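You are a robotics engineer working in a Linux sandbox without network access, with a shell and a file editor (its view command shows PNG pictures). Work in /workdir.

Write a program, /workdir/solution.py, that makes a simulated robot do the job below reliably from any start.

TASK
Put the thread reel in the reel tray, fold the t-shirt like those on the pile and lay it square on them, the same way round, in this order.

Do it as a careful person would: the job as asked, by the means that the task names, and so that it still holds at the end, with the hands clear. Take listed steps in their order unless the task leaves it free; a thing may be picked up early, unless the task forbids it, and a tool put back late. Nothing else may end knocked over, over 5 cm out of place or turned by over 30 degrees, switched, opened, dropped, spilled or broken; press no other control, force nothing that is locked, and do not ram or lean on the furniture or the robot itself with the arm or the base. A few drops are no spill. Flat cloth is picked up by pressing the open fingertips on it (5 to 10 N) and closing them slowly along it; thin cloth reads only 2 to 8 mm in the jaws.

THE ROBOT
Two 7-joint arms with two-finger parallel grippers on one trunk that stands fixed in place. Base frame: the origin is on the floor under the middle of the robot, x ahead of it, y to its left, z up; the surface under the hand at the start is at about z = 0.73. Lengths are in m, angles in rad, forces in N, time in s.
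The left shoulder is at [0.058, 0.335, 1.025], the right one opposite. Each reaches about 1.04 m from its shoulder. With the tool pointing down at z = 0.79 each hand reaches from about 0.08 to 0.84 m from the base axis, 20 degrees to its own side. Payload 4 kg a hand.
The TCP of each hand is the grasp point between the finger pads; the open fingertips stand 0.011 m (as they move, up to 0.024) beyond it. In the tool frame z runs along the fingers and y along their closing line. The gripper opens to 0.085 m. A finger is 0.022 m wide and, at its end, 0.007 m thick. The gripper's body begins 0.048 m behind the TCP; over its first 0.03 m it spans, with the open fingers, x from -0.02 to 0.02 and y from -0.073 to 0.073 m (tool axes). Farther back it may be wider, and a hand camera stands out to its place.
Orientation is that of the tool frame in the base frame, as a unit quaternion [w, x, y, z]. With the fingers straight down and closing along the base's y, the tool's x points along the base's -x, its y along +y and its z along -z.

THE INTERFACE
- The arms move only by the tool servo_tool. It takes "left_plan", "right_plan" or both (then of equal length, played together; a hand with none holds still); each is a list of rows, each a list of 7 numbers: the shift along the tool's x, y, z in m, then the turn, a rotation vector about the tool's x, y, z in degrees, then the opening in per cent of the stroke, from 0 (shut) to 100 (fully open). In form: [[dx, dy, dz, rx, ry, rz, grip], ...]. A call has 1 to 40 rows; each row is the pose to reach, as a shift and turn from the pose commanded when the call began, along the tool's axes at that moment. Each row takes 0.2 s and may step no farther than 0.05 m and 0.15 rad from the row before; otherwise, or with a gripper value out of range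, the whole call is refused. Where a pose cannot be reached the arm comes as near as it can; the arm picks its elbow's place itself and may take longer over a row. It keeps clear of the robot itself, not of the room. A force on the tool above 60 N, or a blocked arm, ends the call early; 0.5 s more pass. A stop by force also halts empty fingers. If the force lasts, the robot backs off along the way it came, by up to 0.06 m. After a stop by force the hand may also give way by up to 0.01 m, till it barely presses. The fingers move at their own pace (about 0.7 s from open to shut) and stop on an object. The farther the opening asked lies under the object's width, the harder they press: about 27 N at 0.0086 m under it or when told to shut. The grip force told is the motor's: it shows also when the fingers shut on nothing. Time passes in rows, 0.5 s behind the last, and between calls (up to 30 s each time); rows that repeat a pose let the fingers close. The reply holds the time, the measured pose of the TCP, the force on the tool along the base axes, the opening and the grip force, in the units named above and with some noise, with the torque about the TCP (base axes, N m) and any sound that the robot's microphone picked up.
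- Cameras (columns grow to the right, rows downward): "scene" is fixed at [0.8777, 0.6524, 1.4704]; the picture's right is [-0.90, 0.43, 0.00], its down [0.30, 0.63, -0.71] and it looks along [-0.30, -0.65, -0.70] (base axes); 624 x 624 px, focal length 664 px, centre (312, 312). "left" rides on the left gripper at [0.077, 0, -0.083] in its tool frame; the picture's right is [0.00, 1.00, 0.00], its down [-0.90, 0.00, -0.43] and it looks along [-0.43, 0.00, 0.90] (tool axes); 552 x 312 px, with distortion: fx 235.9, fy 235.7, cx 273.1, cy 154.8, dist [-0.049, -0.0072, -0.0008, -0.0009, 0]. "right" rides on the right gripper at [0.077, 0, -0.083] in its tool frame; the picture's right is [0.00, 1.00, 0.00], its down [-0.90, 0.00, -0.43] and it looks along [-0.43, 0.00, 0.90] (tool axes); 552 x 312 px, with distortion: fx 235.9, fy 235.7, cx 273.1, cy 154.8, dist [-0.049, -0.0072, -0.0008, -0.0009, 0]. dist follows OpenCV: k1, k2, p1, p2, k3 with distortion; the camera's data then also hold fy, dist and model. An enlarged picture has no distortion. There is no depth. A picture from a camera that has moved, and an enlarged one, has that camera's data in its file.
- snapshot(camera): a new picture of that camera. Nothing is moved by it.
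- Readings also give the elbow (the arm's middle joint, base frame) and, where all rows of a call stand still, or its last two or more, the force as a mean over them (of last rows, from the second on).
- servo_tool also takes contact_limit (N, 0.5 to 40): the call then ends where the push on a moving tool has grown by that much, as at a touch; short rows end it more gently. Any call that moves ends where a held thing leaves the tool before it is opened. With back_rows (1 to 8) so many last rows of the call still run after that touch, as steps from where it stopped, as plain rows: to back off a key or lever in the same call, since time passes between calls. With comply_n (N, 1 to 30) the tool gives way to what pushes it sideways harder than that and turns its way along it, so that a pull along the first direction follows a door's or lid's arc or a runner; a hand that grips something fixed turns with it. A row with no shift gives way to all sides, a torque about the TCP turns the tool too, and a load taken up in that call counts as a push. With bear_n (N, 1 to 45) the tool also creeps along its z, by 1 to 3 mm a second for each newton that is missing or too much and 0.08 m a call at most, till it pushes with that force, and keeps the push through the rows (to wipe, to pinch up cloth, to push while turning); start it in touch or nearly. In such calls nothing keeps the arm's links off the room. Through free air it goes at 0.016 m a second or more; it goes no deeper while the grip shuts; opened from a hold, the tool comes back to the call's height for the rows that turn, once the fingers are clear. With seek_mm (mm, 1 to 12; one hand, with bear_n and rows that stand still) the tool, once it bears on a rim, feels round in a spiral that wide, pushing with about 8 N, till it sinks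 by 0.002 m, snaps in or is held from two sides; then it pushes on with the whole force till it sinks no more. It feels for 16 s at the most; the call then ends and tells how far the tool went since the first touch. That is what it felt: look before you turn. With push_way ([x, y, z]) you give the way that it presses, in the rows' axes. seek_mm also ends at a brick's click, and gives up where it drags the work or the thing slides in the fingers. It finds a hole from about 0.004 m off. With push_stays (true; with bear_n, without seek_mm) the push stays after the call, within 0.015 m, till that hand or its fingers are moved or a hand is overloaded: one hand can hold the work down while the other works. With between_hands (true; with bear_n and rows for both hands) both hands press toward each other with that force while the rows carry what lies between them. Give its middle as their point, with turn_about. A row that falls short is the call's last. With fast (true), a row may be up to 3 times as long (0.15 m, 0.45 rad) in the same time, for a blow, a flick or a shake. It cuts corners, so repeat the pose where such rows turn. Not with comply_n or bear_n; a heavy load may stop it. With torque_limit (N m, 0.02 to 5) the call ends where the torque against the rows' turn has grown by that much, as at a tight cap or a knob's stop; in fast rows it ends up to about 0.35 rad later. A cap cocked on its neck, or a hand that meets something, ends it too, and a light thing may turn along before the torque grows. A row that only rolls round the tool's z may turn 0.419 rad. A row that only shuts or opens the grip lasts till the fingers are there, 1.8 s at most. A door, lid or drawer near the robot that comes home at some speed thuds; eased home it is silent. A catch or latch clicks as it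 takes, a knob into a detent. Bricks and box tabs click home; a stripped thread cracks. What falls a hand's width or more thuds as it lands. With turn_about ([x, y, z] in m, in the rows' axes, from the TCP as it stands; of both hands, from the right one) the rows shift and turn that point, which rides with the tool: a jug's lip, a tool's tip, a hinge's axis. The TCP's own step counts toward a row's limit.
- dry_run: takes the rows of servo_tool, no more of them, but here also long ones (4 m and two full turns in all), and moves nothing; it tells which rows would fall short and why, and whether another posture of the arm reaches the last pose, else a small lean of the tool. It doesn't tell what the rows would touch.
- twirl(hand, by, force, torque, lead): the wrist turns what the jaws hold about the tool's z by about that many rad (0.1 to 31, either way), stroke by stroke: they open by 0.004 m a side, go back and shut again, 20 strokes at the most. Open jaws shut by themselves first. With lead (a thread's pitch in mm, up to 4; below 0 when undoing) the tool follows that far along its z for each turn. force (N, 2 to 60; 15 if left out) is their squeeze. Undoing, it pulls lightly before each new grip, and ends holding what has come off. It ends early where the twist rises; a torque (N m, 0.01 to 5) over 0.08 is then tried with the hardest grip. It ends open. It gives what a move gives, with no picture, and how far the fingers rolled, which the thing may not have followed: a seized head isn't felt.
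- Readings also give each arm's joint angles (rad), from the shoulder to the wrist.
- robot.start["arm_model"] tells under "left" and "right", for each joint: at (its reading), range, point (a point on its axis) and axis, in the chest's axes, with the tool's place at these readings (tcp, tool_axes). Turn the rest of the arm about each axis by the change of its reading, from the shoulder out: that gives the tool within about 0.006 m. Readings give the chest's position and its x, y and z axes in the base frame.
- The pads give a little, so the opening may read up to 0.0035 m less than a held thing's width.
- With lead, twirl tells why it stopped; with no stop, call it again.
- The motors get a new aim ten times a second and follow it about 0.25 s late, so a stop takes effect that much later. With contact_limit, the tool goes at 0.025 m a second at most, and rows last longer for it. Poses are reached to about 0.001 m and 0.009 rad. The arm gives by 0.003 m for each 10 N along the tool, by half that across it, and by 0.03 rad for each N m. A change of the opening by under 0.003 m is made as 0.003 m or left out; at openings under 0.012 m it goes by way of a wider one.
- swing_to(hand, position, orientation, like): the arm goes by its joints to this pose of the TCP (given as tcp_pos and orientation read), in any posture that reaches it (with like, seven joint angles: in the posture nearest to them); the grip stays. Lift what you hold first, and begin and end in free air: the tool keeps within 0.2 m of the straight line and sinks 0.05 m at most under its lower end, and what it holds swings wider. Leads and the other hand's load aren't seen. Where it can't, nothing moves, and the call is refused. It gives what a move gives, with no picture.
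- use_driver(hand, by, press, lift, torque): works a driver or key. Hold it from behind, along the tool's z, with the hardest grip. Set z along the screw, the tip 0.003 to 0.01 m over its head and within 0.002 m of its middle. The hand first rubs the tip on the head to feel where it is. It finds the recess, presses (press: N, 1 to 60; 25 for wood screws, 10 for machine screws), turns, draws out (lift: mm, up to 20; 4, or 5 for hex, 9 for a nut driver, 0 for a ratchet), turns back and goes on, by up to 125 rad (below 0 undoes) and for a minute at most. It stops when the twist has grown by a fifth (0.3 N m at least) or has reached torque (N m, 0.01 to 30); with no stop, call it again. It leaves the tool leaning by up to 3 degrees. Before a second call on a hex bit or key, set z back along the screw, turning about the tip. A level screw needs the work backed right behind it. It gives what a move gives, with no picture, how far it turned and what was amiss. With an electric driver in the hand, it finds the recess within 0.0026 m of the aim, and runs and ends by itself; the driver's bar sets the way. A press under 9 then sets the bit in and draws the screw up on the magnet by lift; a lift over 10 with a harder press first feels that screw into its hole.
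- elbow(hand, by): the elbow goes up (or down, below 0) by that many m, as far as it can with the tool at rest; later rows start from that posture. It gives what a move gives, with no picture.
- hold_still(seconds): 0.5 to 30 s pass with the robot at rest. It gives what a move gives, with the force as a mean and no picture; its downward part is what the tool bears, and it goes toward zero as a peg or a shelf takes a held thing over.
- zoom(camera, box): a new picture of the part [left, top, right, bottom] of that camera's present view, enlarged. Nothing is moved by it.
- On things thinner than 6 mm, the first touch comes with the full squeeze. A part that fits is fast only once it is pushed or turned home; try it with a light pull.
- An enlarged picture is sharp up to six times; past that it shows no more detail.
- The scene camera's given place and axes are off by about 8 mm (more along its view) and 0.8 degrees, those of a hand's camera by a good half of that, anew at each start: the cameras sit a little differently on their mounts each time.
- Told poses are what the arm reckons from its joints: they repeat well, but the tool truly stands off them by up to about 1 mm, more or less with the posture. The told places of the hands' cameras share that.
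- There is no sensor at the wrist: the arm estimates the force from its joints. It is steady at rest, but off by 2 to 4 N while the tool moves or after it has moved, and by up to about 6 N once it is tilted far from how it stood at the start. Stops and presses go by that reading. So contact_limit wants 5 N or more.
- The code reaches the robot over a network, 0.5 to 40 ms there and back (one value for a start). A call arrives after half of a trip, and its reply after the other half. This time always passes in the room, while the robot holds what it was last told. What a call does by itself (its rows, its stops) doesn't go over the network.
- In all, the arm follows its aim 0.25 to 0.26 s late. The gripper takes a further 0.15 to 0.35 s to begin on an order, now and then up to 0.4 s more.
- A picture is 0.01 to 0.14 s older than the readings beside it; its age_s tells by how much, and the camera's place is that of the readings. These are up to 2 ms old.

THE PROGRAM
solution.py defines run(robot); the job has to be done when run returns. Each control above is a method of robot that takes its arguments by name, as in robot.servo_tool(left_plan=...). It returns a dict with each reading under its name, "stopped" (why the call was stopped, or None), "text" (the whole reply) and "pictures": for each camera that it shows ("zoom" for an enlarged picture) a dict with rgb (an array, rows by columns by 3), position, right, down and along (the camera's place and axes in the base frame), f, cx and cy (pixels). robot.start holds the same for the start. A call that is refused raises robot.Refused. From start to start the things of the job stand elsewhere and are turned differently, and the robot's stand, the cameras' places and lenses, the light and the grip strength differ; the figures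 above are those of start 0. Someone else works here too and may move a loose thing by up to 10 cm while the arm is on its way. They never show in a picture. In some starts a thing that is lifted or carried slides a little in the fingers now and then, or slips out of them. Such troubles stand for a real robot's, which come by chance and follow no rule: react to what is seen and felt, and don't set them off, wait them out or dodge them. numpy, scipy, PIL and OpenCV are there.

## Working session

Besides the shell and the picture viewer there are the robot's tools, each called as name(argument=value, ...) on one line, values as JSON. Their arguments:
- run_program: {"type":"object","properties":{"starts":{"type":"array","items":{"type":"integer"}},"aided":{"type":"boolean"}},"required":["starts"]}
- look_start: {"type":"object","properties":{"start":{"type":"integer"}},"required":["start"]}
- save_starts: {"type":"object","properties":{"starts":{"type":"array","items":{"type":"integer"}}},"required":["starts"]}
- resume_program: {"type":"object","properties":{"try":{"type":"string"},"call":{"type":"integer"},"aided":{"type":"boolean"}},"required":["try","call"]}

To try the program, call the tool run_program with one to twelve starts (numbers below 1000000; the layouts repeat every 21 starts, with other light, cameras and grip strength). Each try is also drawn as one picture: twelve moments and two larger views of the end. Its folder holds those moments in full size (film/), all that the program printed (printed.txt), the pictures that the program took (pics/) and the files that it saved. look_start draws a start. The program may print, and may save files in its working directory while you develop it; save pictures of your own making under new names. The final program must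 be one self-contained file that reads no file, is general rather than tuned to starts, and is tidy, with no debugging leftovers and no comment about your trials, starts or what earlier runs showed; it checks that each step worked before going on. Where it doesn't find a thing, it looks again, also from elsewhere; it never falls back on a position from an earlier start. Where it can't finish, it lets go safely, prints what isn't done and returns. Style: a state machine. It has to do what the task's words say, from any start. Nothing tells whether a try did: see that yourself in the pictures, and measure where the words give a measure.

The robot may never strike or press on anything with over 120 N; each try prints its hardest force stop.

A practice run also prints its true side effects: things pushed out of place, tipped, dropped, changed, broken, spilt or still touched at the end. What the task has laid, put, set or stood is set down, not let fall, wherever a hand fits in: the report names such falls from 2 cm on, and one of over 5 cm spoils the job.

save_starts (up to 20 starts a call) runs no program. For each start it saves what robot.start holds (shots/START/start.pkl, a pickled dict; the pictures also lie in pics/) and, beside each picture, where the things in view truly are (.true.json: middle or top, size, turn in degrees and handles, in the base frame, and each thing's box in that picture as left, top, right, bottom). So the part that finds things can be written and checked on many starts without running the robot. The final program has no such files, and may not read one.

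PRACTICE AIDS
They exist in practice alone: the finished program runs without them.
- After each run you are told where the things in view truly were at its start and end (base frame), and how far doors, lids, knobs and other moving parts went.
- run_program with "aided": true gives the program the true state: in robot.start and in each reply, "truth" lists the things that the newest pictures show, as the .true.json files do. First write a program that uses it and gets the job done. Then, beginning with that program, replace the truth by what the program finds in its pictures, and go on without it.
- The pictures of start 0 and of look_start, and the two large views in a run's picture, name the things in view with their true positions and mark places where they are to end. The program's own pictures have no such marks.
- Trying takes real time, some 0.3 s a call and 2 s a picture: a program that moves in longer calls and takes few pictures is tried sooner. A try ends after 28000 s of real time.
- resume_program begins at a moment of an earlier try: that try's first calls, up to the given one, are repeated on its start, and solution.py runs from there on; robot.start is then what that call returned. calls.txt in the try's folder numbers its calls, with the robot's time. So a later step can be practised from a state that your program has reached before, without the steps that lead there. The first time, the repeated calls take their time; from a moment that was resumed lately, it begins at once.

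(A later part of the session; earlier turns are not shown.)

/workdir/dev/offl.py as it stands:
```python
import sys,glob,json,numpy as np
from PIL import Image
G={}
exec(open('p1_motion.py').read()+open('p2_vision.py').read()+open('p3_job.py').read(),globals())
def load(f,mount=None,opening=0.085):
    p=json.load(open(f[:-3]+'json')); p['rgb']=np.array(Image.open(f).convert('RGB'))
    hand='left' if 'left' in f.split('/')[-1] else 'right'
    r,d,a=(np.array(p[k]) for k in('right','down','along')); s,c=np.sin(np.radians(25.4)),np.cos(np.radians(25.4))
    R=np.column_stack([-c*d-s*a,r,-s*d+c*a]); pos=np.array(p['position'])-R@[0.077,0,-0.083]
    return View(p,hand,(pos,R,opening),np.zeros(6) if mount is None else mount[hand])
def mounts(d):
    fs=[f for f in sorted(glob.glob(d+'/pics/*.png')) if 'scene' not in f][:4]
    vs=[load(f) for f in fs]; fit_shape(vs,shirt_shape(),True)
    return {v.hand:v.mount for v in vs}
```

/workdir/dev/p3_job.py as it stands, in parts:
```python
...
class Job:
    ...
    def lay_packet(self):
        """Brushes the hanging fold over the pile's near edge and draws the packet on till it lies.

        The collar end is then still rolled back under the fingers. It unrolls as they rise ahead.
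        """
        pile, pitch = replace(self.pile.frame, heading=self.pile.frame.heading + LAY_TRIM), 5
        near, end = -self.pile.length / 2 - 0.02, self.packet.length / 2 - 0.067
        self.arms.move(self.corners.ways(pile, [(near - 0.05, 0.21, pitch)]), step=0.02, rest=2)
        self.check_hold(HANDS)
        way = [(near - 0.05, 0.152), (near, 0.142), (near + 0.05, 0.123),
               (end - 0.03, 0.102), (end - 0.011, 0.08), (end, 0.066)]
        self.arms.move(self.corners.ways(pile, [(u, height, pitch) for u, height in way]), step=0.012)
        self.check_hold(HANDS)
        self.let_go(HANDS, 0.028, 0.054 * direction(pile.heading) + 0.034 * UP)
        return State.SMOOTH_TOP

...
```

```bash
cd /workdir/dev; cat p2_vision.py
```

```text
# ---------------------------------------------------------------- pictures

class View:
    """A picture: its colours, told relative to the table's, and where its pixels lie in the room."""

    def __init__(self, picture, hand=None, tool=None, mount=np.zeros(6)):
        self.picture, self.hand, self.mount = picture, hand, mount
        self.lens = np.array([[picture["f"], 0, picture["cx"] - 0.5],
                              [0, picture.get("fy", picture["f"]), picture["cy"] - 0.5], [0, 0, 1]])
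        self.distortion = np.array(picture["dist"], float)
        rgb = cv2.GaussianBlur(np.asarray(picture["rgb"], np.float32), (0, 0), 0.6) + 4
        self.clear = self._clear_of_fingers(tool, rgb.shape[:2])
        redness, yellowness = np.log(rgb[..., 0] / rgb[..., 1]), np.log(rgb[..., 1] / rgb[..., 2])
        bright = self.clear & (rgb[..., 1] > 0.55 * np.percentile(rgb[..., 1][self.clear], 95))
        table = bright & (yellowness < np.percentile(yellowness[bright], 15) + 0.2)
        self.redness = redness - np.median(redness[table])
        self.yellowness = yellowness - np.median(yellowness[table])
        self.light = rgb[..., 1] / np.median(rgb[..., 1][table])

    def _clear_of_fingers(self, tool, shape):
        clear = np.ones(shape, np.uint8)
        if tool is not None:
            position, rotation, opening = tool
            gap, end = opening / 2 - 0.007, 0.031 - 0.16 * opening
            for side in (1, -1):
                finger = [(x, side * y, z) for x in (-0.017, 0.017) for y, z in
                          ((gap, end), (gap + 0.021, end), (gap, -0.035), (gap + 0.045, -0.035))]
                corners = self.pixels(position + np.array(finger) @ rotation.T)
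                cv2.fillConvexPoly(clear, cv2.convexHull(corners.astype(np.int32)), 0)
            if opening < 0.06:
                held = np.array(np.meshgrid((-0.04, 0.02), (-0.024, 0.024), (-0.03, 0.024))).reshape(3, -1).T
                corners = self.pixels(position + held @ rotation.T)
                cv2.fillConvexPoly(clear, cv2.convexHull(corners.astype(np.int32)), 0)
            clear[int(0.9 * shape[0]):] = 0
        return clear > 0

    def camera(self):
        """The camera's place and axes, put right by what is known of its mount."""
        axes = np.array([self.picture[name] for name in ("right", "down", "along")], float).T
        position = np.array(self.picture["position"]) + axes @ self.mount[:3]
        return position, axes @ Rotation.from_rotvec(self.mount[3:], degrees=True).as_matrix()

    def pixels(self, points):
        position, axes = self.camera()
        local = (points - position) @ axes
        flat = np.clip(local[..., :2] / np.maximum(local[..., 2:], 1e-3), -1.6, 1.6)
        squared = (flat ** 2).sum(-1, keepdims=True)
        flat = flat * (1 + self.distortion[0] * squared + self.distortion[1] * squared ** 2)
        return flat * self.lens.diagonal()[:2] + self.lens[:2, 2]

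    def places(self, pixels, height):
        """Where the rays through these pixels are this high above the table, as x and y."""
        position, axes = self.camera()
        flat = cv2.undistortPoints(pixels.reshape(-1, 1, 2).astype(float), self.lens, self.distortion)[:, 0]
        rays = np.column_stack([flat, np.ones(len(flat))]) @ axes.T
        return position[:2] + rays[:, :2] * (TABLE + height - position[2]) / np.minimum(rays[:, 2:], -0.05)

    def from_above(self, layer, height):
        """A layer of the picture laid on MAP at this height, with nan where it is not seen."""
        pixels = self.pixels(np.dstack([MAP, np.full(MAP.shape[:2], TABLE + height)])).astype(np.float32)
        layer = np.where(self.clear, layer, np.nan).astype(np.float32)
        return cv2.remap(layer, pixels[..., 0], pixels[..., 1], cv2.INTER_LINEAR, borderValue=np.nan)

    def cloth(self):
        return np.minimum.reduce([self.yellowness - 0.28, self.yellowness - self.redness - 0.2,
                                  self.redness + 0.12, self.light - 0.12])

    def shows_bare(self, place):
        """Whether the picture shows that no cloth lies at a place. It does not where the place is hidden."""
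        cell = ((place[:2] - MAP[0, 0]) / MAP_STEP).round().astype(int)
        return on_map(place[:2]) and self.from_above(self.cloth(), CLOTH_HEIGHT)[tuple(cell)] < 0

    def green(self):
        return np.minimum(-0.2 - self.redness, self.yellowness + 0.1)

    def thread(self):
        return np.minimum(self.redness - 0.75, 0.3 - self.yellowness)

    def wood(self):
        """From 0 to 1: how much a pixel looks like the reel's bare ends."""
        warm = np.clip((self.redness + self.yellowness - 0.08) / 0.15, 0, 1)
        return warm * (self.cloth() < 0) * (self.redness < 0.32) * (self.light > 0.45)

    def blobs(self, layer, height):
        """The patches where a layer is above zero, the largest first."""
        zoom = 3
        mask = cv2.resize(np.where(self.clear, layer, -1).astype(np.float32), None, fx=zoom, fy=zoom) > 0
        mask = cv2.morphologyEx(mask.astype(np.uint8), cv2.MORPH_OPEN, np.ones((5, 5), np.uint8))
        inner = cv2.erode(self.clear.astype(np.uint8), np.ones((5, 5), np.uint8), borderValue=0)
        found = []
        for contour in cv2.findContours(mask, cv2.RETR_EXTERNAL, cv2.CHAIN_APPROX_NONE)[0]:
            if len(contour) > 12 * zoom:
                contour = contour[::zoom, 0]
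                seen = inner[contour[:, 1] // zoom, contour[:, 0] // zoom] > 0
                found.append(Blob(self, (contour + 0.5) / zoom - 0.5, seen, height))
        return sorted((blob for blob in found if on_map(blob.centre)), key=lambda blob: -blob.area)


class Blob:
    """The outline of a patch in a picture. `seen` marks its true edges, as against where the view ends."""

    def __init__(self, view, pixels, seen, height):
        self.view, self.pixels, self.seen, self.height = view, pixels, seen, height
        self.outline = view.places(pixels, height)
        moments = cv2.moments((self.outline * 1000).astype(np.float32))
        self.area = moments["m00"] / 1e6
        self.centre = np.array([moments["m10"], moments["m01"]]) / max(moments["m00"], 1e-9) / 1000
        self.whole = seen.mean() > 0.97

    def edge(self):
        return self.view.places(self.pixels[self.seen], self.height)


def on_map(xy):
    return bool(np.all(xy > MAP[0, 0]) and np.all(xy < MAP[-1, -1]))


def distances(points, polygon):
    """How far each point lies from the nearest side of a polygon."""
    starts, sides = polygon, np.roll(polygon, -1, axis=0) - polygon
    offsets = points[:, None] - starts
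    shares = np.clip((offsets * sides).sum(-1) / np.maximum((sides ** 2).sum(-1), 1e-12), 0, 1)
    return np.linalg.norm(offsets - shares[..., None] * sides, axis=-1).min(axis=1)


# ---------------------------------------------------------------- finding things

def half_width(u):
    """Of the strip that the side folds leave. It tapers, so that the hem's flaps are wide and stay shut."""
    return np.interp(u, [0.0, HALF_SHIRT[4, 0]], HALF_STRIP)


def shirt_shape(folded=()):
    """The shirt's outline in its own frame, with these sides (1 left, -1 right) folded in."""
    u, v = HALF_SHIRT.T
    left, right = (np.column_stack([u, side * (np.minimum(v, half_width(u)) if side in folded else v)])
                   for side in (1, -1))
    return np.vstack([left, right[::-1]])


def match_shape(views, shape):
    """The frame in which a shape best covers the cloth seen, to a few mm and degrees."""
    cloth = sum(np.nan_to_num(view.from_above(np.sign(view.cloth()), CLOTH_HEIGHT)) for view in views)
    cloth = np.clip(cloth, -1, 1)[::2, ::2]
    cell, reach, best = 2 * MAP_STEP, 110, (-np.inf, None)
    for heading in range(-35, 36, 5):
        corners = np.array([Frame(0, 0, heading).at(u, v)[1::-1] for u, v in shape]) / cell + reach
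        inside = cv2.fillPoly(np.zeros((2 * reach + 1,) * 2, np.float32), [corners.round().astype(np.int32)], 1)
        pattern = 2 * inside - cv2.dilate(inside, np.ones((11, 11), np.uint8))
        score = cv2.filter2D(cloth, -1, pattern, borderType=cv2.BORDER_CONSTANT)
        row, column = np.unravel_index(score.argmax(), score.shape)
        best = max(best, (score.max(), Frame(*MAP[2 * row, 2 * column], heading)), key=lambda pair: pair[0])
    return best[1]


def fit_shape(views, shape, calibrate=False):
    """Fits a shape to the cloth's edges. Gives its frame, the cloth's blobs and the share of them on it.

    With calibrate, the mounts of the hands' cameras are fitted too, and left in the views.
    """
    rough = match_shape(views, shape)
    contour = (shape * 1000).astype(np.float32)
    blobs = [blob for view in views for blob in view.blobs(view.cloth(), CLOTH_HEIGHT)
             if blob.area > 0.003 and blob.seen.any()
             and cv2.pointPolygonTest(contour, tuple(rough.local(blob.centre) * 1000), True) > -10]
    if not blobs:
        raise Mishap("the shirt is not in view")

    def frame_of(values):
        return Frame(rough.x + values[0] / 1000, rough.y + values[1] / 1000, rough.heading + values[2])

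    def misfit(values):
        if calibrate:
            for view in views:
                view.mount = values[3:].reshape(2, 6)[HANDS.index(view.hand)] * MOUNT_SPREAD
        edges = np.vstack([blob.edge()[::2] for blob in blobs])
        return np.concatenate([distances(frame_of(values).local(edges), shape) * 1000, values[3:]])

    values = np.zeros(15 if calibrate else 3)
    for tolerance in (10.0, 2.0):
        values = least_squares(misfit, values, loss="cauchy", f_scale=tolerance, max_nfev=30).x
    return frame_of(values), blobs, np.mean(misfit(values) < 7)


@dataclass(frozen=True)
class Box:
    """A rectangle about the origin of a frame."""
    frame: Frame
    length: float
    width: float

    def corners(self):
        return np.array([(-1, -1), (1, -1), (1, 1), (-1, 1)]) * [self.length / 2, self.width / 2]

    @property
    def centre(self):
        return np.array([self.frame.x, self.frame.y])


def fit_box(blob, heading=0.0):
    """The rectangle that best fits a blob's edge, turned by less than 45 degrees from `heading`."""
    edge = blob.edge()
    centre, _, angle = cv2.minAreaRect((edge * 1000).astype(np.float32))
    angle = heading + (angle - heading + 45) % 90 - 45
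    size = np.ptp(Frame(0, 0, angle).local(edge), axis=0) * 1000

    def box_of(values):
        return Box(Frame(*values[:2] / 1000, values[2]), *values[3:] / 1000)

    def misfit(values):
        box = box_of(values)
        return distances(box.frame.local(edge), box.corners()) * 1000

    return box_of(least_squares(misfit, [*centre, angle, *size], loss="soft_l1", f_scale=2.0).x)


def squared_to_fold(box, blob):
    """The box, turned to match the side that its frame points away from."""
    u, v = box.frame.local(blob.edge()).T
    fold = (np.abs(u + box.length / 2) < 0.012) & (np.abs(v) < 0.4 * box.width)
    slope = np.polyfit(v[fold], u[fold], 1)[0] if fold.sum() > 20 else 0.0
    return replace(box, frame=replace(box.frame, heading=box.frame.heading - np.degrees(slope)))


def print_on(blob):
    """The share of a patch of cloth that the red print takes up, and the pixels of the print."""
    inside = cv2.fillPoly(np.zeros(blob.view.clear.shape, np.uint8), [blob.pixels.round().astype(np.int32)], 1) > 0
    red = inside & (blob.view.redness > np.median(blob.view.redness[inside]) + 0.15)
    return red.sum() / inside.sum(), np.argwhere(red)[:, ::-1]


def print_share(blob):
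    return print_on(blob)[0]


def print_middle(blob, height):
    return blob.view.places(print_on(blob)[1], height).mean(axis=0)


def find_pile(view, height=PILE_HEIGHT):
    """The blob of folded shirts: the cloth that has a print on it."""
    return next((blob for blob in view.blobs(view.cloth(), height)
                 if 0.012 < blob.area < 0.06 and print_share(blob) > 0.02), None)


def find_packet(view, near):
    blobs = [blob for blob in view.blobs(view.cloth(), PACKET_HEIGHT)
             if blob.area > 0.01 and np.linalg.norm(blob.centre - near) < 0.16]
    return min(blobs, key=lambda blob: np.linalg.norm(blob.centre - near), default=None)


def find_tray(view):
    return next((blob for blob in view.blobs(view.green(), TRAY_RIM) if 0.003 < blob.area < 0.025), None)


def find_upright_reel(view, floor=0.0):
    """The middle of the reel's top: a disc of bare wood with none around it."""
    wood = view.from_above(view.wood(), floor + REEL_HEIGHT)
    radius = np.hypot(*np.mgrid[-12:13, -12:13]) * MAP_STEP
    disc, ring = radius <= REEL_RADIUS, (radius > REEL_RADIUS) & (radius < 1.45 * REEL_RADIUS)
    score = cv2.filter2D(np.nan_to_num(wood), -1, disc / disc.sum() - ring / ring.sum())
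    hidden = cv2.filter2D(np.isnan(wood).astype(np.float32), -1, ring / ring.sum())
    score -= hidden
    near_best = score > score.max() - 0.05
    peak = MAP[np.unravel_index(score.argmax(), score.shape)]
    near_best &= np.linalg.norm(MAP - peak, axis=-1) < REEL_RADIUS
    return MAP[near_best].mean(axis=0) if score.max() > 0.55 else None


def find_lying_reel(view):
    """The middle of a small patch of red thread in light surroundings."""
    for blob in view.blobs(view.thread(), REEL_RADIUS):
        turns = np.linspace(0, 360, 24, endpoint=False)
        ring = view.pixels(np.array([point(blob.centre, TABLE) + 0.04 * direction(turn) for turn in turns]))
        columns, rows = np.clip(ring.round().astype(int), 0, np.array(view.clear.shape[::-1]) - 1).T
        if 2.5e-4 < blob.area < 2e-3 and np.mean(view.light[rows, columns] > 0.3) > 0.75:
            return blob.centre
    return None
```

```bash
cd /workdir/dev; sed -i 's/self.packet.length \/ 2 - 0.067/self.packet.length \/ 2 - 0.069/' p3_job.py; grep -n "0.069" p3_job.py; ./mk.sh p1_motion.py p2_vision.py p3_job.py; awk 'length>120' /workdir/solution.py | wc -l; python3 -m pyflakes /workdir/solution.py 2>/dev/null; cp /workdir/solution.py solution_039.py; cat x10.py | head -80; cat ends.py; cat t6.py
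```

```text
456:        near, end = -self.pile.length / 2 - 0.02, self.packet.length / 2 - 0.069
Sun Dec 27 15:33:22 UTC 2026
0


PLAN={593:(0.02,None),728:(-0.02,None),508:(0.012,('fold_side',1,'left',0.3)),730:(-0.014,('fold_side',1,'right',0.3)),
      697:(0.0,('fold_side',1,'right',0.7)),523:(0.0,('fold_side',2,'left',0.35)),578:(0.0,('fold_side',2,'right',0.7)),
      719:(0.0,('fold_hem',1,'left',0.25)),534:(0.0,('fold_hem',1,'right',0.45)),659:(0.0,('fold_hem',1,'right',0.8)),
      414:(0.028,None),609:(-0.025,('fold_side',2,'left',0.8))}
def _plan(r):
    x=[t for t in r.start['truth'] if t['name']=='thread reel'][0]['centre'][0]*1000
    return PLAN[min(PLAN,key=lambda k:abs(k-x))]
_play=Arms.play; _done=[]
def _p(a,rows,**o):
    r=a.robot; sl=_plan(r)[1]; n=max(map(len,rows.values()))
    if sl and not _done and r.state==sl[0] and r.job.visits[State[sl[0].upper()]]==sl[1] and not o and n>=17 and all(p[0].opening==0 for p in rows.values()):
        _done.append(1); k=int(n*sl[3]); h=sl[2]; print('   MISHAP injected',sl)
        _play(a,{h:p[:k] for h,p in rows.items()})
        p=a.pose[h]; w=replace(p,opening=0.025)
        _play(a,{h:[w,w,w,w.shifted(0.02*UP),w.shifted(0.04*UP),p.shifted(0.04*UP),p.shifted(0.04*UP),p.shifted(0.04*UP)]})
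        raise Slip('injected')
    return _play(a,rows,**o)
Arms.play=_p
_lay=Job.lay_packet
def _l(j):
    keep=j.pile; j.pile=replace(keep,frame=keep.frame.moved(_plan(j.robot)[0])); print('   MISHAP lay offset',_plan(j.robot)[0])
    try: return _lay(j)
    finally: j.pile=keep
Job.lay_packet=_l
import sys,glob
from PIL import Image, ImageDraw
# ends.py 021 : last hand picture and last zoom of each run
rs=sorted(glob.glob(f'/workdir/runs/{sys.argv[1]}*')); H=250; T=[]
for d in rs:
    hs=sorted(glob.glob(d+'/pics/*right.png')); zs=sorted(glob.glob(d+'/pics/*zoom.png'))
    t=Image.new('RGB',(2*H,H))
    t.paste(Image.open(hs[-1]).convert('RGB').crop((176,25,376,225)).resize((H,H),Image.LANCZOS),(0,0))
    if zs: t.paste(Image.open(zs[-1]).convert('RGB').resize((H,H),Image.LANCZOS),(H,0))
    ImageDraw.Draw(t).text((3,3),d.split('/')[-1],fill=(255,0,255)); T.append(t)
W=Image.new('RGB',(6*H,H*((len(T)+2)//3)))
for i,t in enumerate(T): W.paste(t,(i%3*2*H,i//3*H))
W.save('/workdir/pics/s.jpg',quality=88); print(W.size)
exec(open('offl.py').read())
import re
from multiprocessing import Pool
def red(blob,h):
    inside = cv2.fillPoly(np.zeros(blob.view.clear.shape, np.uint8), [blob.pixels.round().astype(np.int32)], 1)>0
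    v=blob.view; r=inside&(v.redness>np.median(v.redness[inside])+0.15)
    return v.places(np.argwhere(r)[:,::-1],h)
def one(d):
  try:
    m=mounts(d); fs=sorted(glob.glob(d+'/pics/*right.png'))
    top=find_pile(load(fs[-1],m),STACK_HEIGHT)
    for f in fs[-3::-1]:
        b=find_pile(load(f,m))
        if b and b.whole and print_share(b)>0.03: break
    pile=fit_box(b); a=pile.frame.local(red(b,0.04))*1000; t=pile.frame.local(red(top,0.064))*1000
    e=pile.frame.local(top.edge())*1000; J=''
    try: J=[l for l in open(d+'/log.txt') if 'JUDGE' in l][-1]; J=re.search(r'mid.*?neck \[.*?\]',J).group(0)
    except: pass
    near=np.median(e[(e[:,0]<-50)&(abs(e[:,1])<50),0]); far=np.median(e[(e[:,0]>50)&(abs(e[:,1])<60),0])
    return f"{d.split('/')[-1]:16} pile {a.mean(0).round()} {np.median(a[:,0]):.0f} top {t.mean(0).round()} {np.median(t[:,0]):.0f} near {near:.0f} far {far:.0f} share {print_share(top):.3f} {J}"
  except Exception as x: return d+' '+repr(x)
with Pool(4) as p:
    for l in p.map(one,sorted(sum((glob.glob(f'/workdir/runs/{k}*') for k in sys.argv[1:]),[]))): print(l)
```

run_program(starts=[59,62,68,69,74,77,79,82,84,85,86,87], aided=false)

```text
start 59: the program ran to its end; ended at 194 s after 79 calls; force stops 0; side effects: none; picture: runs/039_start59/film.png
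truly, at the start (base frame, m): thread reel middle [0.578, 0.318, 0.751], turned 144.0 degrees; reel tray top [0.751, -0.178, 0.734], turned -95.0 degrees; yellow t-shirt middle [0.566, 0.04, 0.732], its own corners (two of the hem, then the upper outer ends) [[0.383, -0.095, 0.732], [0.384, 0.174, 0.735], [0.654, 0.249, 0.733], [0.653, -0.169, 0.733]], the middle of its top edge [0.726, 0.04, 0.732], 100% lying open; folded yellow t-shirt middle [0.504, -0.273, 0.76], turned -93.0 degrees; folded yellow t-shirt middle [0.5, -0.285, 0.74], turned -95.0 degrees; reel tray middle [0.751, -0.178, 0.741], turned -95.0 degrees
truly, at the end (base frame, m): thread reel middle [0.748, -0.179, 0.755], turned 105.0 degrees; reel tray top [0.751, -0.178, 0.734], turned -95.0 degrees; yellow t-shirt middle [0.497, -0.264, 0.781], its own corners (two of the hem, then the upper outer ends) [[0.58, -0.245, 0.78], [0.558, -0.285, 0.779], [0.528, -0.233, 0.78], [0.505, -0.3, 0.784]], the middle of its top edge [0.582, -0.28, 0.777], 27% lying open; folded yellow t-shirt middle [0.504, -0.273, 0.76], turned -93.0 degrees; folded yellow t-shirt middle [0.5, -0.285, 0.74], turned -95.0 degrees; reel tray middle [0.751, -0.178, 0.741], turned -95.0 degrees

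start 62: the program ran to its end; ended at 213 s after 91 calls; force stops 0; side effects: none; picture: runs/039_start62/film.png
truly, at the start (base frame, m): thread reel middle [0.533, 0.456, 0.751], turned 99.0 degrees; reel tray top [0.695, -0.164, 0.734], turned -78.0 degrees; yellow t-shirt middle [0.521, 0.137, 0.732], its own corners (two of the hem, then the upper outer ends) [[0.328, 0.018, 0.732], [0.351, 0.286, 0.735], [0.626, 0.338, 0.733], [0.59, -0.079, 0.733]], the middle of its top edge [0.681, 0.123, 0.732], 100% lying open; folded yellow t-shirt middle [0.444, -0.233, 0.76], turned -80.0 degrees; folded yellow t-shirt middle [0.444, -0.236, 0.74], turned -83.0 degrees; reel tray middle [0.695, -0.164, 0.741], turned -78.0 degrees
truly, at the end (base frame, m): thread reel middle [0.694, -0.166, 0.755], turned 42.0 degrees; reel tray top [0.695, -0.164, 0.734], turned -78.0 degrees; yellow t-shirt middle [0.441, -0.234, 0.781], its own corners (two of the hem, then the upper outer ends) [[0.523, -0.184, 0.784], [0.519, -0.236, 0.779], [0.454, -0.198, 0.778], [0.458, -0.264, 0.784]], the middle of its top edge [0.517, -0.215, 0.776], 28% lying open; folded yellow t-shirt middle [0.444, -0.233, 0.76], turned -80.0 degrees; folded yellow t-shirt middle [0.444, -0.236, 0.74], turned -83.0 degrees; reel tray middle [0.695, -0.164, 0.741], turned -78.0 degrees
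PLACE_REEL: a move was stopped: stopped in row 6 (left hand): the held thing left the tool; the commanded pose is now the measured one

start 68: the program ran to its end; ended at 195 s after 77 calls; force stops 0; side effects: none; picture: runs/039_start68/film.png
truly, at the start (base frame, m): thread reel middle [0.508, 0.352, 0.751], turned -139.0 degrees; reel tray top [0.701, -0.302, 0.734], turned -115.0 degrees; yellow t-shirt middle [0.531, 0.071, 0.732], its own corners (two of the hem, then the upper outer ends) [[0.34, -0.052, 0.732], [0.358, 0.217, 0.735], [0.632, 0.273, 0.733], [0.604, -0.144, 0.733]], the middle of its top edge [0.691, 0.06, 0.732], 100% lying open; folded yellow t-shirt middle [0.492, -0.277, 0.76], turned -85.0 degrees; folded yellow t-shirt middle [0.492, -0.284, 0.74], turned -88.0 degrees; reel tray middle [0.701, -0.302, 0.741], turned -115.0 degrees
truly, at the end (base frame, m): thread reel middle [0.702, -0.303, 0.755], turned 167.0 degrees; reel tray top [0.701, -0.302, 0.734], turned -115.0 degrees; yellow t-shirt middle [0.49, -0.282, 0.781], its own corners (two of the hem, then the upper outer ends) [[0.577, -0.248, 0.784], [0.578, -0.294, 0.779], [0.502, -0.239, 0.78], [0.502, -0.312, 0.783]], the middle of its top edge [0.567, -0.274, 0.776], 28% lying open; folded yellow t-shirt middle [0.492, -0.277, 0.76], turned -85.0 degrees; folded yellow t-shirt middle [0.492, -0.284, 0.74], turned -88.0 degrees; reel tray middle [0.701, -0.302, 0.741], turned -115.0 degrees

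start 69: the program ran to its end; ended at 190 s after 77 calls; force stops 0; side effects: none; picture: runs/039_start69/film.png
truly, at the start (base frame, m): thread reel middle [0.659, 0.362, 0.751], turned 4.0 degrees; reel tray top [0.745, -0.174, 0.734], turned -66.0 degrees; yellow t-shirt middle [0.513, 0.117, 0.732], its own corners (two of the hem, then the upper outer ends) [[0.331, -0.019, 0.732], [0.33, 0.251, 0.735], [0.599, 0.327, 0.733], [0.601, -0.092, 0.733]], the middle of its top edge [0.673, 0.118, 0.732], 100% lying open; folded yellow t-shirt middle [0.489, -0.228, 0.76], turned -77.0 degrees; folded yellow t-shirt middle [0.489, -0.231, 0.74], turned -80.0 degrees; reel tray middle [0.745, -0.174, 0.741], turned -66.0 degrees
truly, at the end (base frame, m): thread reel middle [0.743, -0.173, 0.755], turned -29.0 degrees; reel tray top [0.745, -0.174, 0.734], turned -66.0 degrees; yellow t-shirt middle [0.478, -0.228, 0.781], its own corners (two of the hem, then the upper outer ends) [[0.556, -0.191, 0.781], [0.571, -0.241, 0.781], [0.483, -0.188, 0.78], [0.493, -0.253, 0.782]], the middle of its top edge [0.558, -0.215, 0.776], 29% lying open; folded yellow t-shirt middle [0.489, -0.228, 0.76], turned -77.0 degrees; folded yellow t-shirt middle [0.489, -0.231, 0.74], turned -80.0 degrees; reel tray middle [0.745, -0.174, 0.741], turned -66.0 degrees

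start 74: the program ran to its end; ended at 194 s after 77 calls; force stops 0; side effects: none; picture: runs/039_start74/film.png
truly, at the start (base frame, m): thread reel middle [0.414, 0.301, 0.751], turned 176.0 degrees; reel tray top [0.698, -0.237, 0.734], turned -126.0 degrees; yellow t-shirt middle [0.521, 0.054, 0.732], its own corners (two of the hem, then the upper outer ends) [[0.339, -0.082, 0.732], [0.338, 0.187, 0.735], [0.607, 0.263, 0.733], [0.609, -0.155, 0.733]], the middle of its top edge [0.681, 0.055, 0.732], 100% lying open; folded yellow t-shirt middle [0.486, -0.294, 0.76], turned -92.0 degrees; folded yellow t-shirt middle [0.482, -0.305, 0.74], turned -95.0 degrees; reel tray middle [0.698, -0.237, 0.741], turned -126.0 degrees
truly, at the end (base frame, m): thread reel middle [0.696, -0.237, 0.755], turned 124.0 degrees; reel tray top [0.698, -0.237, 0.734], turned -126.0 degrees; yellow t-shirt middle [0.469, -0.291, 0.781], its own corners (two of the hem, then the upper outer ends) [[0.548, -0.272, 0.78], [0.545, -0.322, 0.78], [0.492, -0.255, 0.78], [0.483, -0.323, 0.783]], the middle of its top edge [0.554, -0.297, 0.778], 29% lying open; folded yellow t-shirt middle [0.486, -0.294, 0.76], turned -92.0 degrees; folded yellow t-shirt middle [0.482, -0.305, 0.74], turned -95.0 degrees; reel tray middle [0.698, -0.237, 0.741], turned -126.0 degrees

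start 77: the program ran to its end; ended at 190 s after 77 calls; force stops 0; side effects: none; picture: runs/039_start77/film.png
truly, at the start (base frame, m): thread reel middle [0.576, 0.181, 0.751], turned -9.0 degrees; reel tray top [0.758, -0.311, 0.734], turned -85.0 degrees; yellow t-shirt middle [0.616, -0.01, 0.732], its own corners (two of the hem, then the upper outer ends) [[0.433, -0.145, 0.732], [0.434, 0.124, 0.735], [0.703, 0.199, 0.733], [0.703, -0.219, 0.733]], the middle of its top edge [0.776, -0.01, 0.732], 100% lying open; folded yellow t-shirt middle [0.558, -0.322, 0.76], turned -79.0 degrees; folded yellow t-shirt middle [0.558, -0.325, 0.74], turned -82.0 degrees; reel tray middle [0.758, -0.311, 0.741], turned -85.0 degrees
truly, at the end (base frame, m): thread reel middle [0.757, -0.311, 0.755], turned -52.0 degrees; reel tray top [0.758, -0.311, 0.734], turned -85.0 degrees; yellow t-shirt middle [0.55, -0.326, 0.781], its own corners (two of the hem, then the upper outer ends) [[0.625, -0.278, 0.784], [0.635, -0.33, 0.781], [0.56, -0.291, 0.779], [0.568, -0.357, 0.784]], the middle of its top edge [0.63, -0.31, 0.777], 27% lying open; folded yellow t-shirt middle [0.558, -0.322, 0.76], turned -79.0 degrees; folded yellow t-shirt middle [0.558, -0.325, 0.74], turned -82.0 degrees; reel tray middle [0.758, -0.311, 0.741], turned -85.0 degrees

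start 79: the program ran to its end; ended at 194 s after 77 calls; force stops 0; side effects: none; picture: runs/039_start79/film.png
truly, at the start (base frame, m): thread reel middle [0.609, 0.32, 0.751], turned 113.0 degrees; reel tray top [0.774, -0.274, 0.734], turned -118.0 degrees; yellow t-shirt middle [0.593, 0.079, 0.732], its own corners (two of the hem, then the upper outer ends) [[0.406, -0.049, 0.732], [0.416, 0.22, 0.735], [0.688, 0.284, 0.733], [0.673, -0.133, 0.733]], the middle of its top edge [0.753, 0.073, 0.732], 100% lying open; folded yellow t-shirt middle [0.535, -0.286, 0.76], turned -91.0 degrees; folded yellow t-shirt middle [0.532, -0.297, 0.74], turned -94.0 degrees; reel tray middle [0.774, -0.274, 0.741], turned -118.0 degrees
truly, at the end (base frame, m): thread reel middle [0.775, -0.275, 0.755], turned 67.0 degrees; reel tray top [0.774, -0.274, 0.734], turned -118.0 degrees; yellow t-shirt middle [0.524, -0.277, 0.781], its own corners (two of the hem, then the upper outer ends) [[0.607, -0.269, 0.783], [0.594, -0.301, 0.779], [0.548, -0.241, 0.78], [0.529, -0.311, 0.784]], the middle of its top edge [0.605, -0.292, 0.777], 27% lying open; folded yellow t-shirt middle [0.535, -0.286, 0.76], turned -91.0 degrees; folded yellow t-shirt middle [0.532, -0.297, 0.74], turned -94.0 degrees; reel tray middle [0.774, -0.274, 0.741], turned -118.0 degrees

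start 82: the program ran to its end; ended at 195 s after 77 calls; force stops 0; side effects: none; picture: runs/039_start82/film.png
truly, at the start (base frame, m): thread reel middle [0.543, 0.332, 0.751], turned 78.0 degrees; reel tray top [0.672, -0.291, 0.734], turned -55.0 degrees; yellow t-shirt middle [0.56, 0.075, 0.732], its own corners (two of the hem, then the upper outer ends) [[0.389, -0.074, 0.732], [0.367, 0.194, 0.735], [0.63, 0.291, 0.733], [0.664, -0.126, 0.733]], the middle of its top edge [0.72, 0.088, 0.732], 100% lying open; folded yellow t-shirt middle [0.439, -0.241, 0.76], turned -85.0 degrees; folded yellow t-shirt middle [0.439, -0.248, 0.74], turned -88.0 degrees; reel tray middle [0.672, -0.291, 0.741], turned -55.0 degrees
truly, at the end (base frame, m): thread reel middle [0.671, -0.292, 0.755], turned 29.0 degrees; reel tray top [0.672, -0.291, 0.734], turned -55.0 degrees; yellow t-shirt middle [0.423, -0.237, 0.781], its own corners (two of the hem, then the upper outer ends) [[0.498, -0.208, 0.78], [0.5, -0.248, 0.779], [0.443, -0.197, 0.78], [0.437, -0.269, 0.784]], the middle of its top edge [0.505, -0.24, 0.784], 28% lying open; folded yellow t-shirt middle [0.439, -0.241, 0.76], turned -85.0 degrees; folded yellow t-shirt middle [0.439, -0.248, 0.74], turned -88.0 degrees; reel tray middle [0.672, -0.291, 0.741], turned -55.0 degrees

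start 84: the program ran to its end; ended at 214 s after 87 calls; force stops 0; side effects: none; picture: runs/039_start84/film.png
truly, at the start (base frame, m): thread reel middle [0.749, 0.349, 0.751], turned -97.0 degrees; reel tray top [0.765, -0.275, 0.734], turned -65.0 degrees; yellow t-shirt middle [0.625, 0.059, 0.732], its own corners (two of the hem, then the upper outer ends) [[0.442, -0.075, 0.732], [0.443, 0.194, 0.735], [0.713, 0.268, 0.733], [0.712, -0.151, 0.733]], the middle of its top edge [0.785, 0.058, 0.732], 100% lying open; folded yellow t-shirt middle [0.525, -0.282, 0.76], turned -86.0 degrees; folded yellow t-shirt middle [0.525, -0.289, 0.74], turned -88.0 degrees; reel tray middle [0.765, -0.275, 0.741], turned -65.0 degrees
truly, at the end (base frame, m): thread reel middle [0.765, -0.276, 0.755], turned -153.0 degrees; reel tray top [0.765, -0.275, 0.734], turned -65.0 degrees; yellow t-shirt middle [0.514, -0.275, 0.781], its own corners (two of the hem, then the upper outer ends) [[0.598, -0.251, 0.782], [0.59, -0.282, 0.779], [0.532, -0.247, 0.778], [0.523, -0.313, 0.784]], the middle of its top edge [0.592, -0.275, 0.788], 28% lying open; folded yellow t-shirt middle [0.525, -0.282, 0.76], turned -86.0 degrees; folded yellow t-shirt middle [0.525, -0.289, 0.74], turned -88.0 degrees; reel tray middle [0.765, -0.275, 0.741], turned -65.0 degrees

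start 85: the program ran to its end; ended at 198 s after 77 calls; force stops 0; side effects: none; picture: runs/039_start85/film.png
truly, at the start (base frame, m): thread reel middle [0.593, 0.219, 0.751], turned -170.0 degrees; reel tray top [0.762, -0.257, 0.734], turned -81.0 degrees; yellow t-shirt middle [0.56, 0.018, 0.732], its own corners (two of the hem, then the upper outer ends) [[0.372, -0.11, 0.732], [0.383, 0.159, 0.735], [0.655, 0.223, 0.733], [0.639, -0.194, 0.733]], the middle of its top edge [0.72, 0.012, 0.732], 100% lying open; folded yellow t-shirt middle [0.491, -0.312, 0.76], turned -98.0 degrees; folded yellow t-shirt middle [0.486, -0.327, 0.74], turned -100.0 degrees
truly, at the end (base frame, m): thread reel middle [0.762, -0.257, 0.755], turned 152.0 degrees; reel tray top [0.762, -0.257, 0.734], turned -81.0 degrees; yellow t-shirt middle [0.481, -0.304, 0.781], its own corners (two of the hem, then the upper outer ends) [[0.566, -0.288, 0.78], [0.552, -0.324, 0.779], [0.508, -0.278, 0.778], [0.486, -0.336, 0.784]], the middle of its top edge [0.562, -0.322, 0.782], 29% lying open; folded yellow t-shirt middle [0.491, -0.312, 0.76], turned -98.0 degrees; folded yellow t-shirt middle [0.486, -0.327, 0.74], turned -100.0 degrees; reel tray middle [0.762, -0.257, 0.741], turned -81.0 degrees

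start 86: the program ran to its end; ended at 194 s after 77 calls; force stops 0; side effects: none; picture: runs/039_start86/film.png
truly, at the start (base frame, m): thread reel middle [0.719, 0.209, 0.751], turned -9.0 degrees; reel tray top [0.732, -0.276, 0.734], turned -101.0 degrees; yellow t-shirt middle [0.567, 0.022, 0.732], its own corners (two of the hem, then the upper outer ends) [[0.39, -0.119, 0.732], [0.38, 0.15, 0.735], [0.647, 0.234, 0.733], [0.662, -0.184, 0.733]], the middle of its top edge [0.727, 0.028, 0.732], 100% lying open; folded yellow t-shirt middle [0.495, -0.325, 0.76], turned -85.0 degrees; folded yellow t-shirt middle [0.495, -0.331, 0.74], turned -88.0 degrees; reel tray middle [0.732, -0.276, 0.741], turned -101.0 degrees
truly, at the end (base frame, m): thread reel middle [0.731, -0.277, 0.755], turned -44.0 degrees; reel tray top [0.732, -0.276, 0.734], turned -101.0 degrees; yellow t-shirt middle [0.488, -0.316, 0.781], its own corners (two of the hem, then the upper outer ends) [[0.571, -0.291, 0.784], [0.57, -0.339, 0.78], [0.509, -0.281, 0.78], [0.499, -0.352, 0.784]], the middle of its top edge [0.569, -0.32, 0.777], 28% lying open; folded yellow t-shirt middle [0.495, -0.325, 0.76], turned -85.0 degrees; folded yellow t-shirt middle [0.495, -0.331, 0.74], turned -88.0 degrees; reel tray middle [0.732, -0.276, 0.741], turned -101.0 degrees

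start 87: the program ran to its end; ended at 193 s after 77 calls; force stops 0; side effects: none; picture: runs/039_start87/film.png
truly, at the start (base frame, m): thread reel middle [0.547, 0.367, 0.751], turned -118.0 degrees; reel tray top [0.728, -0.158, 0.734], turned -81.0 degrees; yellow t-shirt middle [0.588, 0.131, 0.732], its own corners (two of the hem, then the upper outer ends) [[0.422, -0.023, 0.732], [0.392, 0.245, 0.735], [0.651, 0.349, 0.733], [0.698, -0.067, 0.733]], the middle of its top edge [0.747, 0.149, 0.732], 100% lying open; folded yellow t-shirt middle [0.5, -0.235, 0.76], turned -101.0 degrees; folded yellow t-shirt middle [0.495, -0.25, 0.74], turned -104.0 degrees; reel tray middle [0.728, -0.158, 0.741], turned -81.0 degrees
truly, at the end (base frame, m): thread reel middle [0.728, -0.157, 0.755], turned -158.0 degrees; reel tray top [0.728, -0.158, 0.734], turned -81.0 degrees; yellow t-shirt middle [0.49, -0.229, 0.781], its own corners (two of the hem, then the upper outer ends) [[0.578, -0.227, 0.78], [0.571, -0.273, 0.781], [0.516, -0.195, 0.781], [0.488, -0.256, 0.781]], the middle of its top edge [0.559, -0.254, 0.776], 29% lying open; folded yellow t-shirt middle [0.5, -0.235, 0.76], turned -101.0 degrees; folded yellow t-shirt middle [0.495, -0.25, 0.74], turned -104.0 degrees; reel tray middle [0.728, -0.158, 0.741], turned -81.0 degrees
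```

```bash
cd /workdir/dev; python3 ends.py 039; python3 t6.py 039
```

```text
(1500, 1000)
039_start59      pile [-12.   6.] -11 top [-7.  7.] -7 near -79 far 83 share 0.102 
039_start62      pile [-13.   8.] -11 top [-11.  -0.] -11 near -77 far 88 share 0.106 
039_start68      pile [-13.   7.] -12 top [-12.  -5.] -12 near -79 far 94 share 0.105 
039_start69      pile [-14.   7.] -12 top [-16.   1.] -15 near -80 far 80 share 0.103 
039_start74      pile [-14.   7.] -12 top [-19.   1.] -18 near -89 far 76 share 0.107 
039_start77      pile [-13.   7.] -11 top [-15.  -4.] -14 near -81 far 82 share 0.104 
039_start79      pile [-14.   6.] -12 top [-16.   8.] -16 near -82 far 80 share 0.109 
039_start82      pile [-13.   8.] -11 top [-21.   0.] -20 near -88 far 75 share 0.106 
039_start84      pile [-12.   7.] -11 top [-18.   6.] -17 near -81 far 80 share 0.105 
039_start85      pile [-14.   7.] -12 top [-15.   3.] -14 near -81 far 80 share 0.105 
039_start86      pile [-14.   7.] -12 top [-13.  10.] -12 near -78 far 82 share 0.108 
039_start87      pile [-14.   7.] -12 top [-20.  -1.] -19 near -81 far 83 share 0.103 
```

View /workdir/pics/s.jpg

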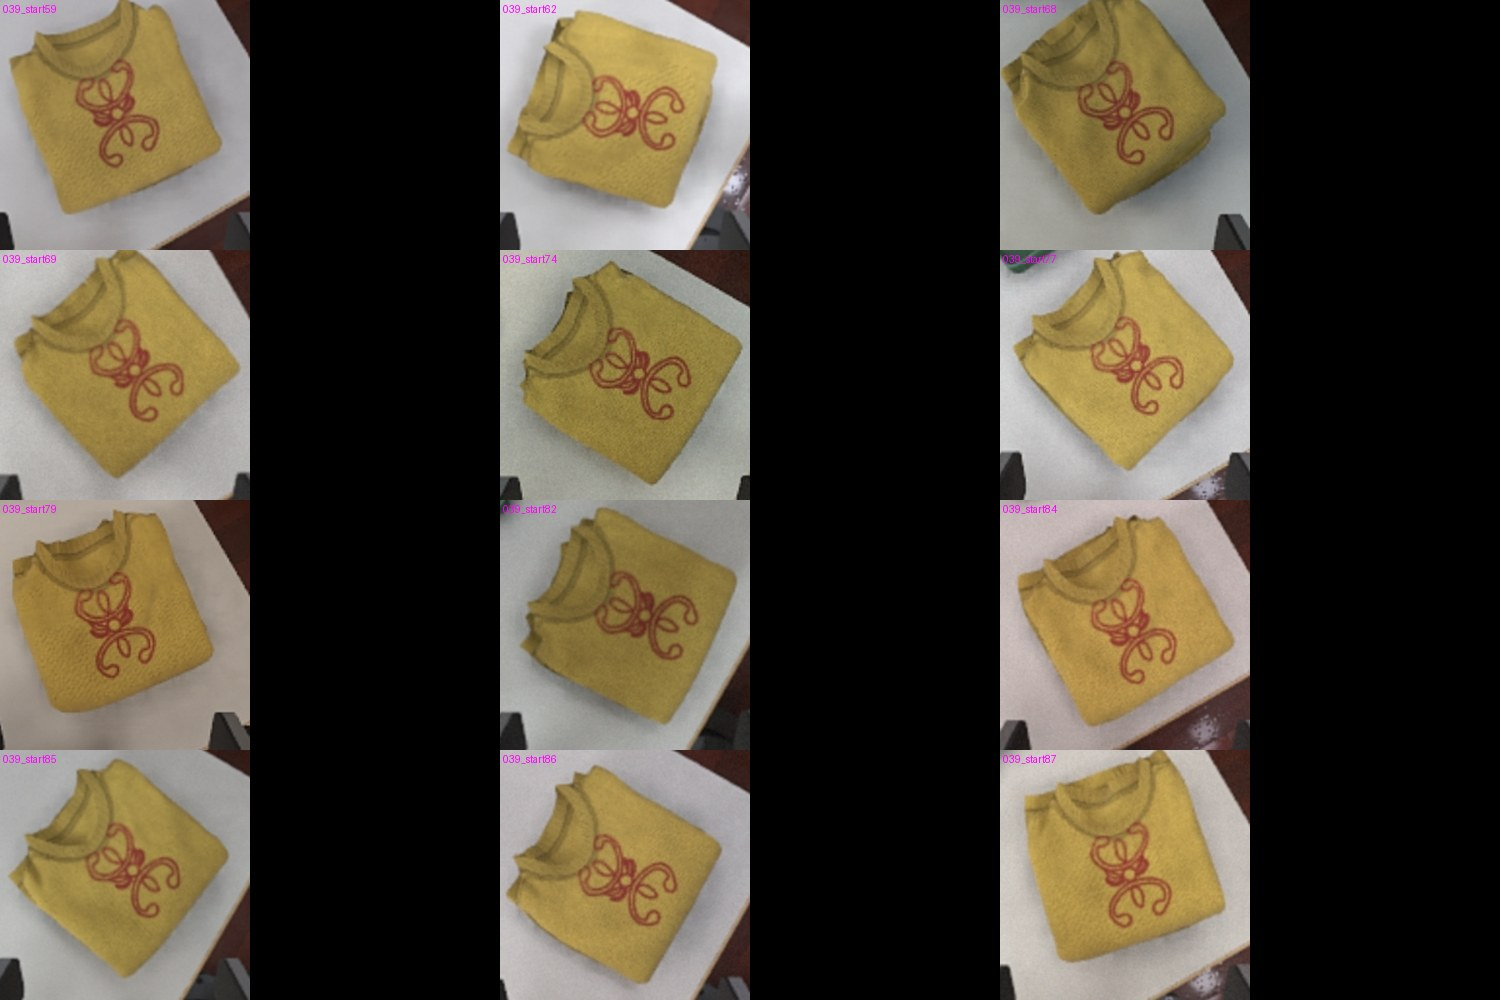

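View /workdir/runs/039_start62/film.png

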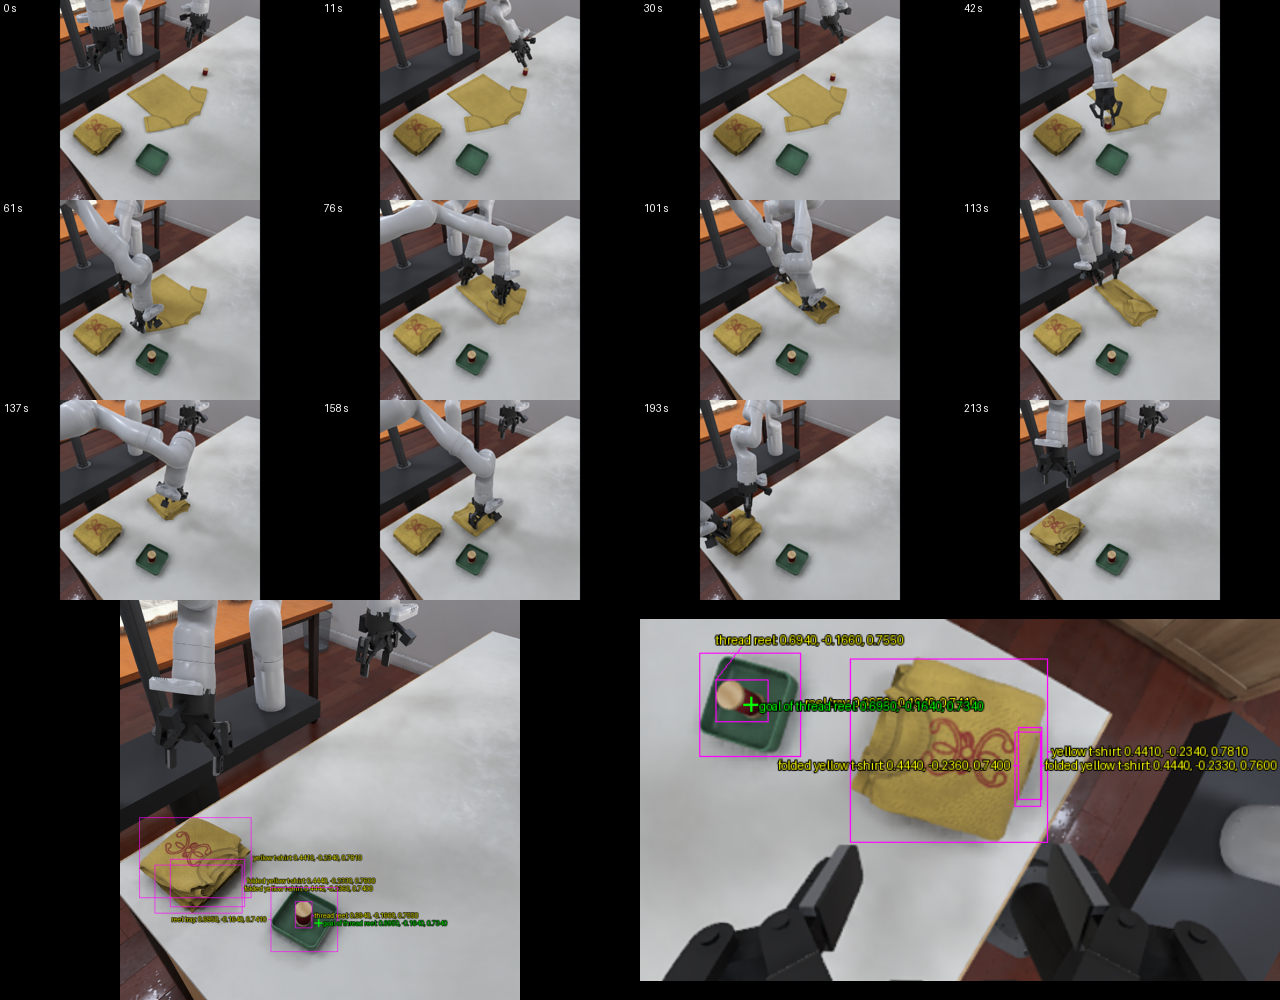

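```bash
cd /workdir/runs; head -36 039_start62/calls.txt | cut -c1-220; ls 039_start62 039_start62/pics; cat 039_*/printed.txt
```

```text
1 6.0 s servo_tool
2 6.0 s snapshot
3 6.0 s snapshot
4 8.4 s servo_tool
5 11.2 s servo_tool
6 11.2 s snapshot
7 12.8 s servo_tool
8 14.9 s servo_tool
9 16.0 s servo_tool
10 17.7 s servo_tool
11 19.2 s hold_still
12 20.5 s servo_tool
13 21.6 s servo_tool
14 22.6 s swing_to
15 23.4 s servo_tool
16 27.3 s swing_to
17 30.1 s servo_tool
18 30.1 s snapshot
19 33.2 s servo_tool
20 33.2 s snapshot
21 34.8 s servo_tool
22 36.9 s servo_tool
23 38.0 s servo_tool
24 42.0 s servo_tool
25 42.0 s snapshot
26 43.6 s servo_tool
27 45.8 s servo_tool
28 47.4 s servo_tool
29 48.5 s servo_tool
30 52.3 s servo_tool
31 54.7 s servo_tool
32 54.7 s snapshot
33 57.6 s servo_tool
34 57.6 s snapshot
35 61.1 s servo_tool
36 63.0 s servo_tool
039_start62:
calls.txt
film
film.png
pics
printed.txt
solution.py

039_start62/pics:
000_left.json
000_left.png
000_right.json
000_right.png
000_scene.json
000_scene.png
003_left.json
003_left.png
004_right.json
004_right.png
008_left.json
008_left.png
023_left.json
023_left.png
025_left.json
025_left.png
032_left.json
032_left.png
041_right.json
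041_right.png
043_right.json
043_right.png
057_right.json
057_right.png
070_right.json
070_right.png
086_right.json
086_right.png
088_right.json
088_right.png
097_right.json
097_right.png
099_right.json
099_right.png
117_right.json
117_right.png
PLACE_REEL: a move was stopped: stopped in row 6 (left hand): the held thing left the tool; the commanded pose is now the measured one
```

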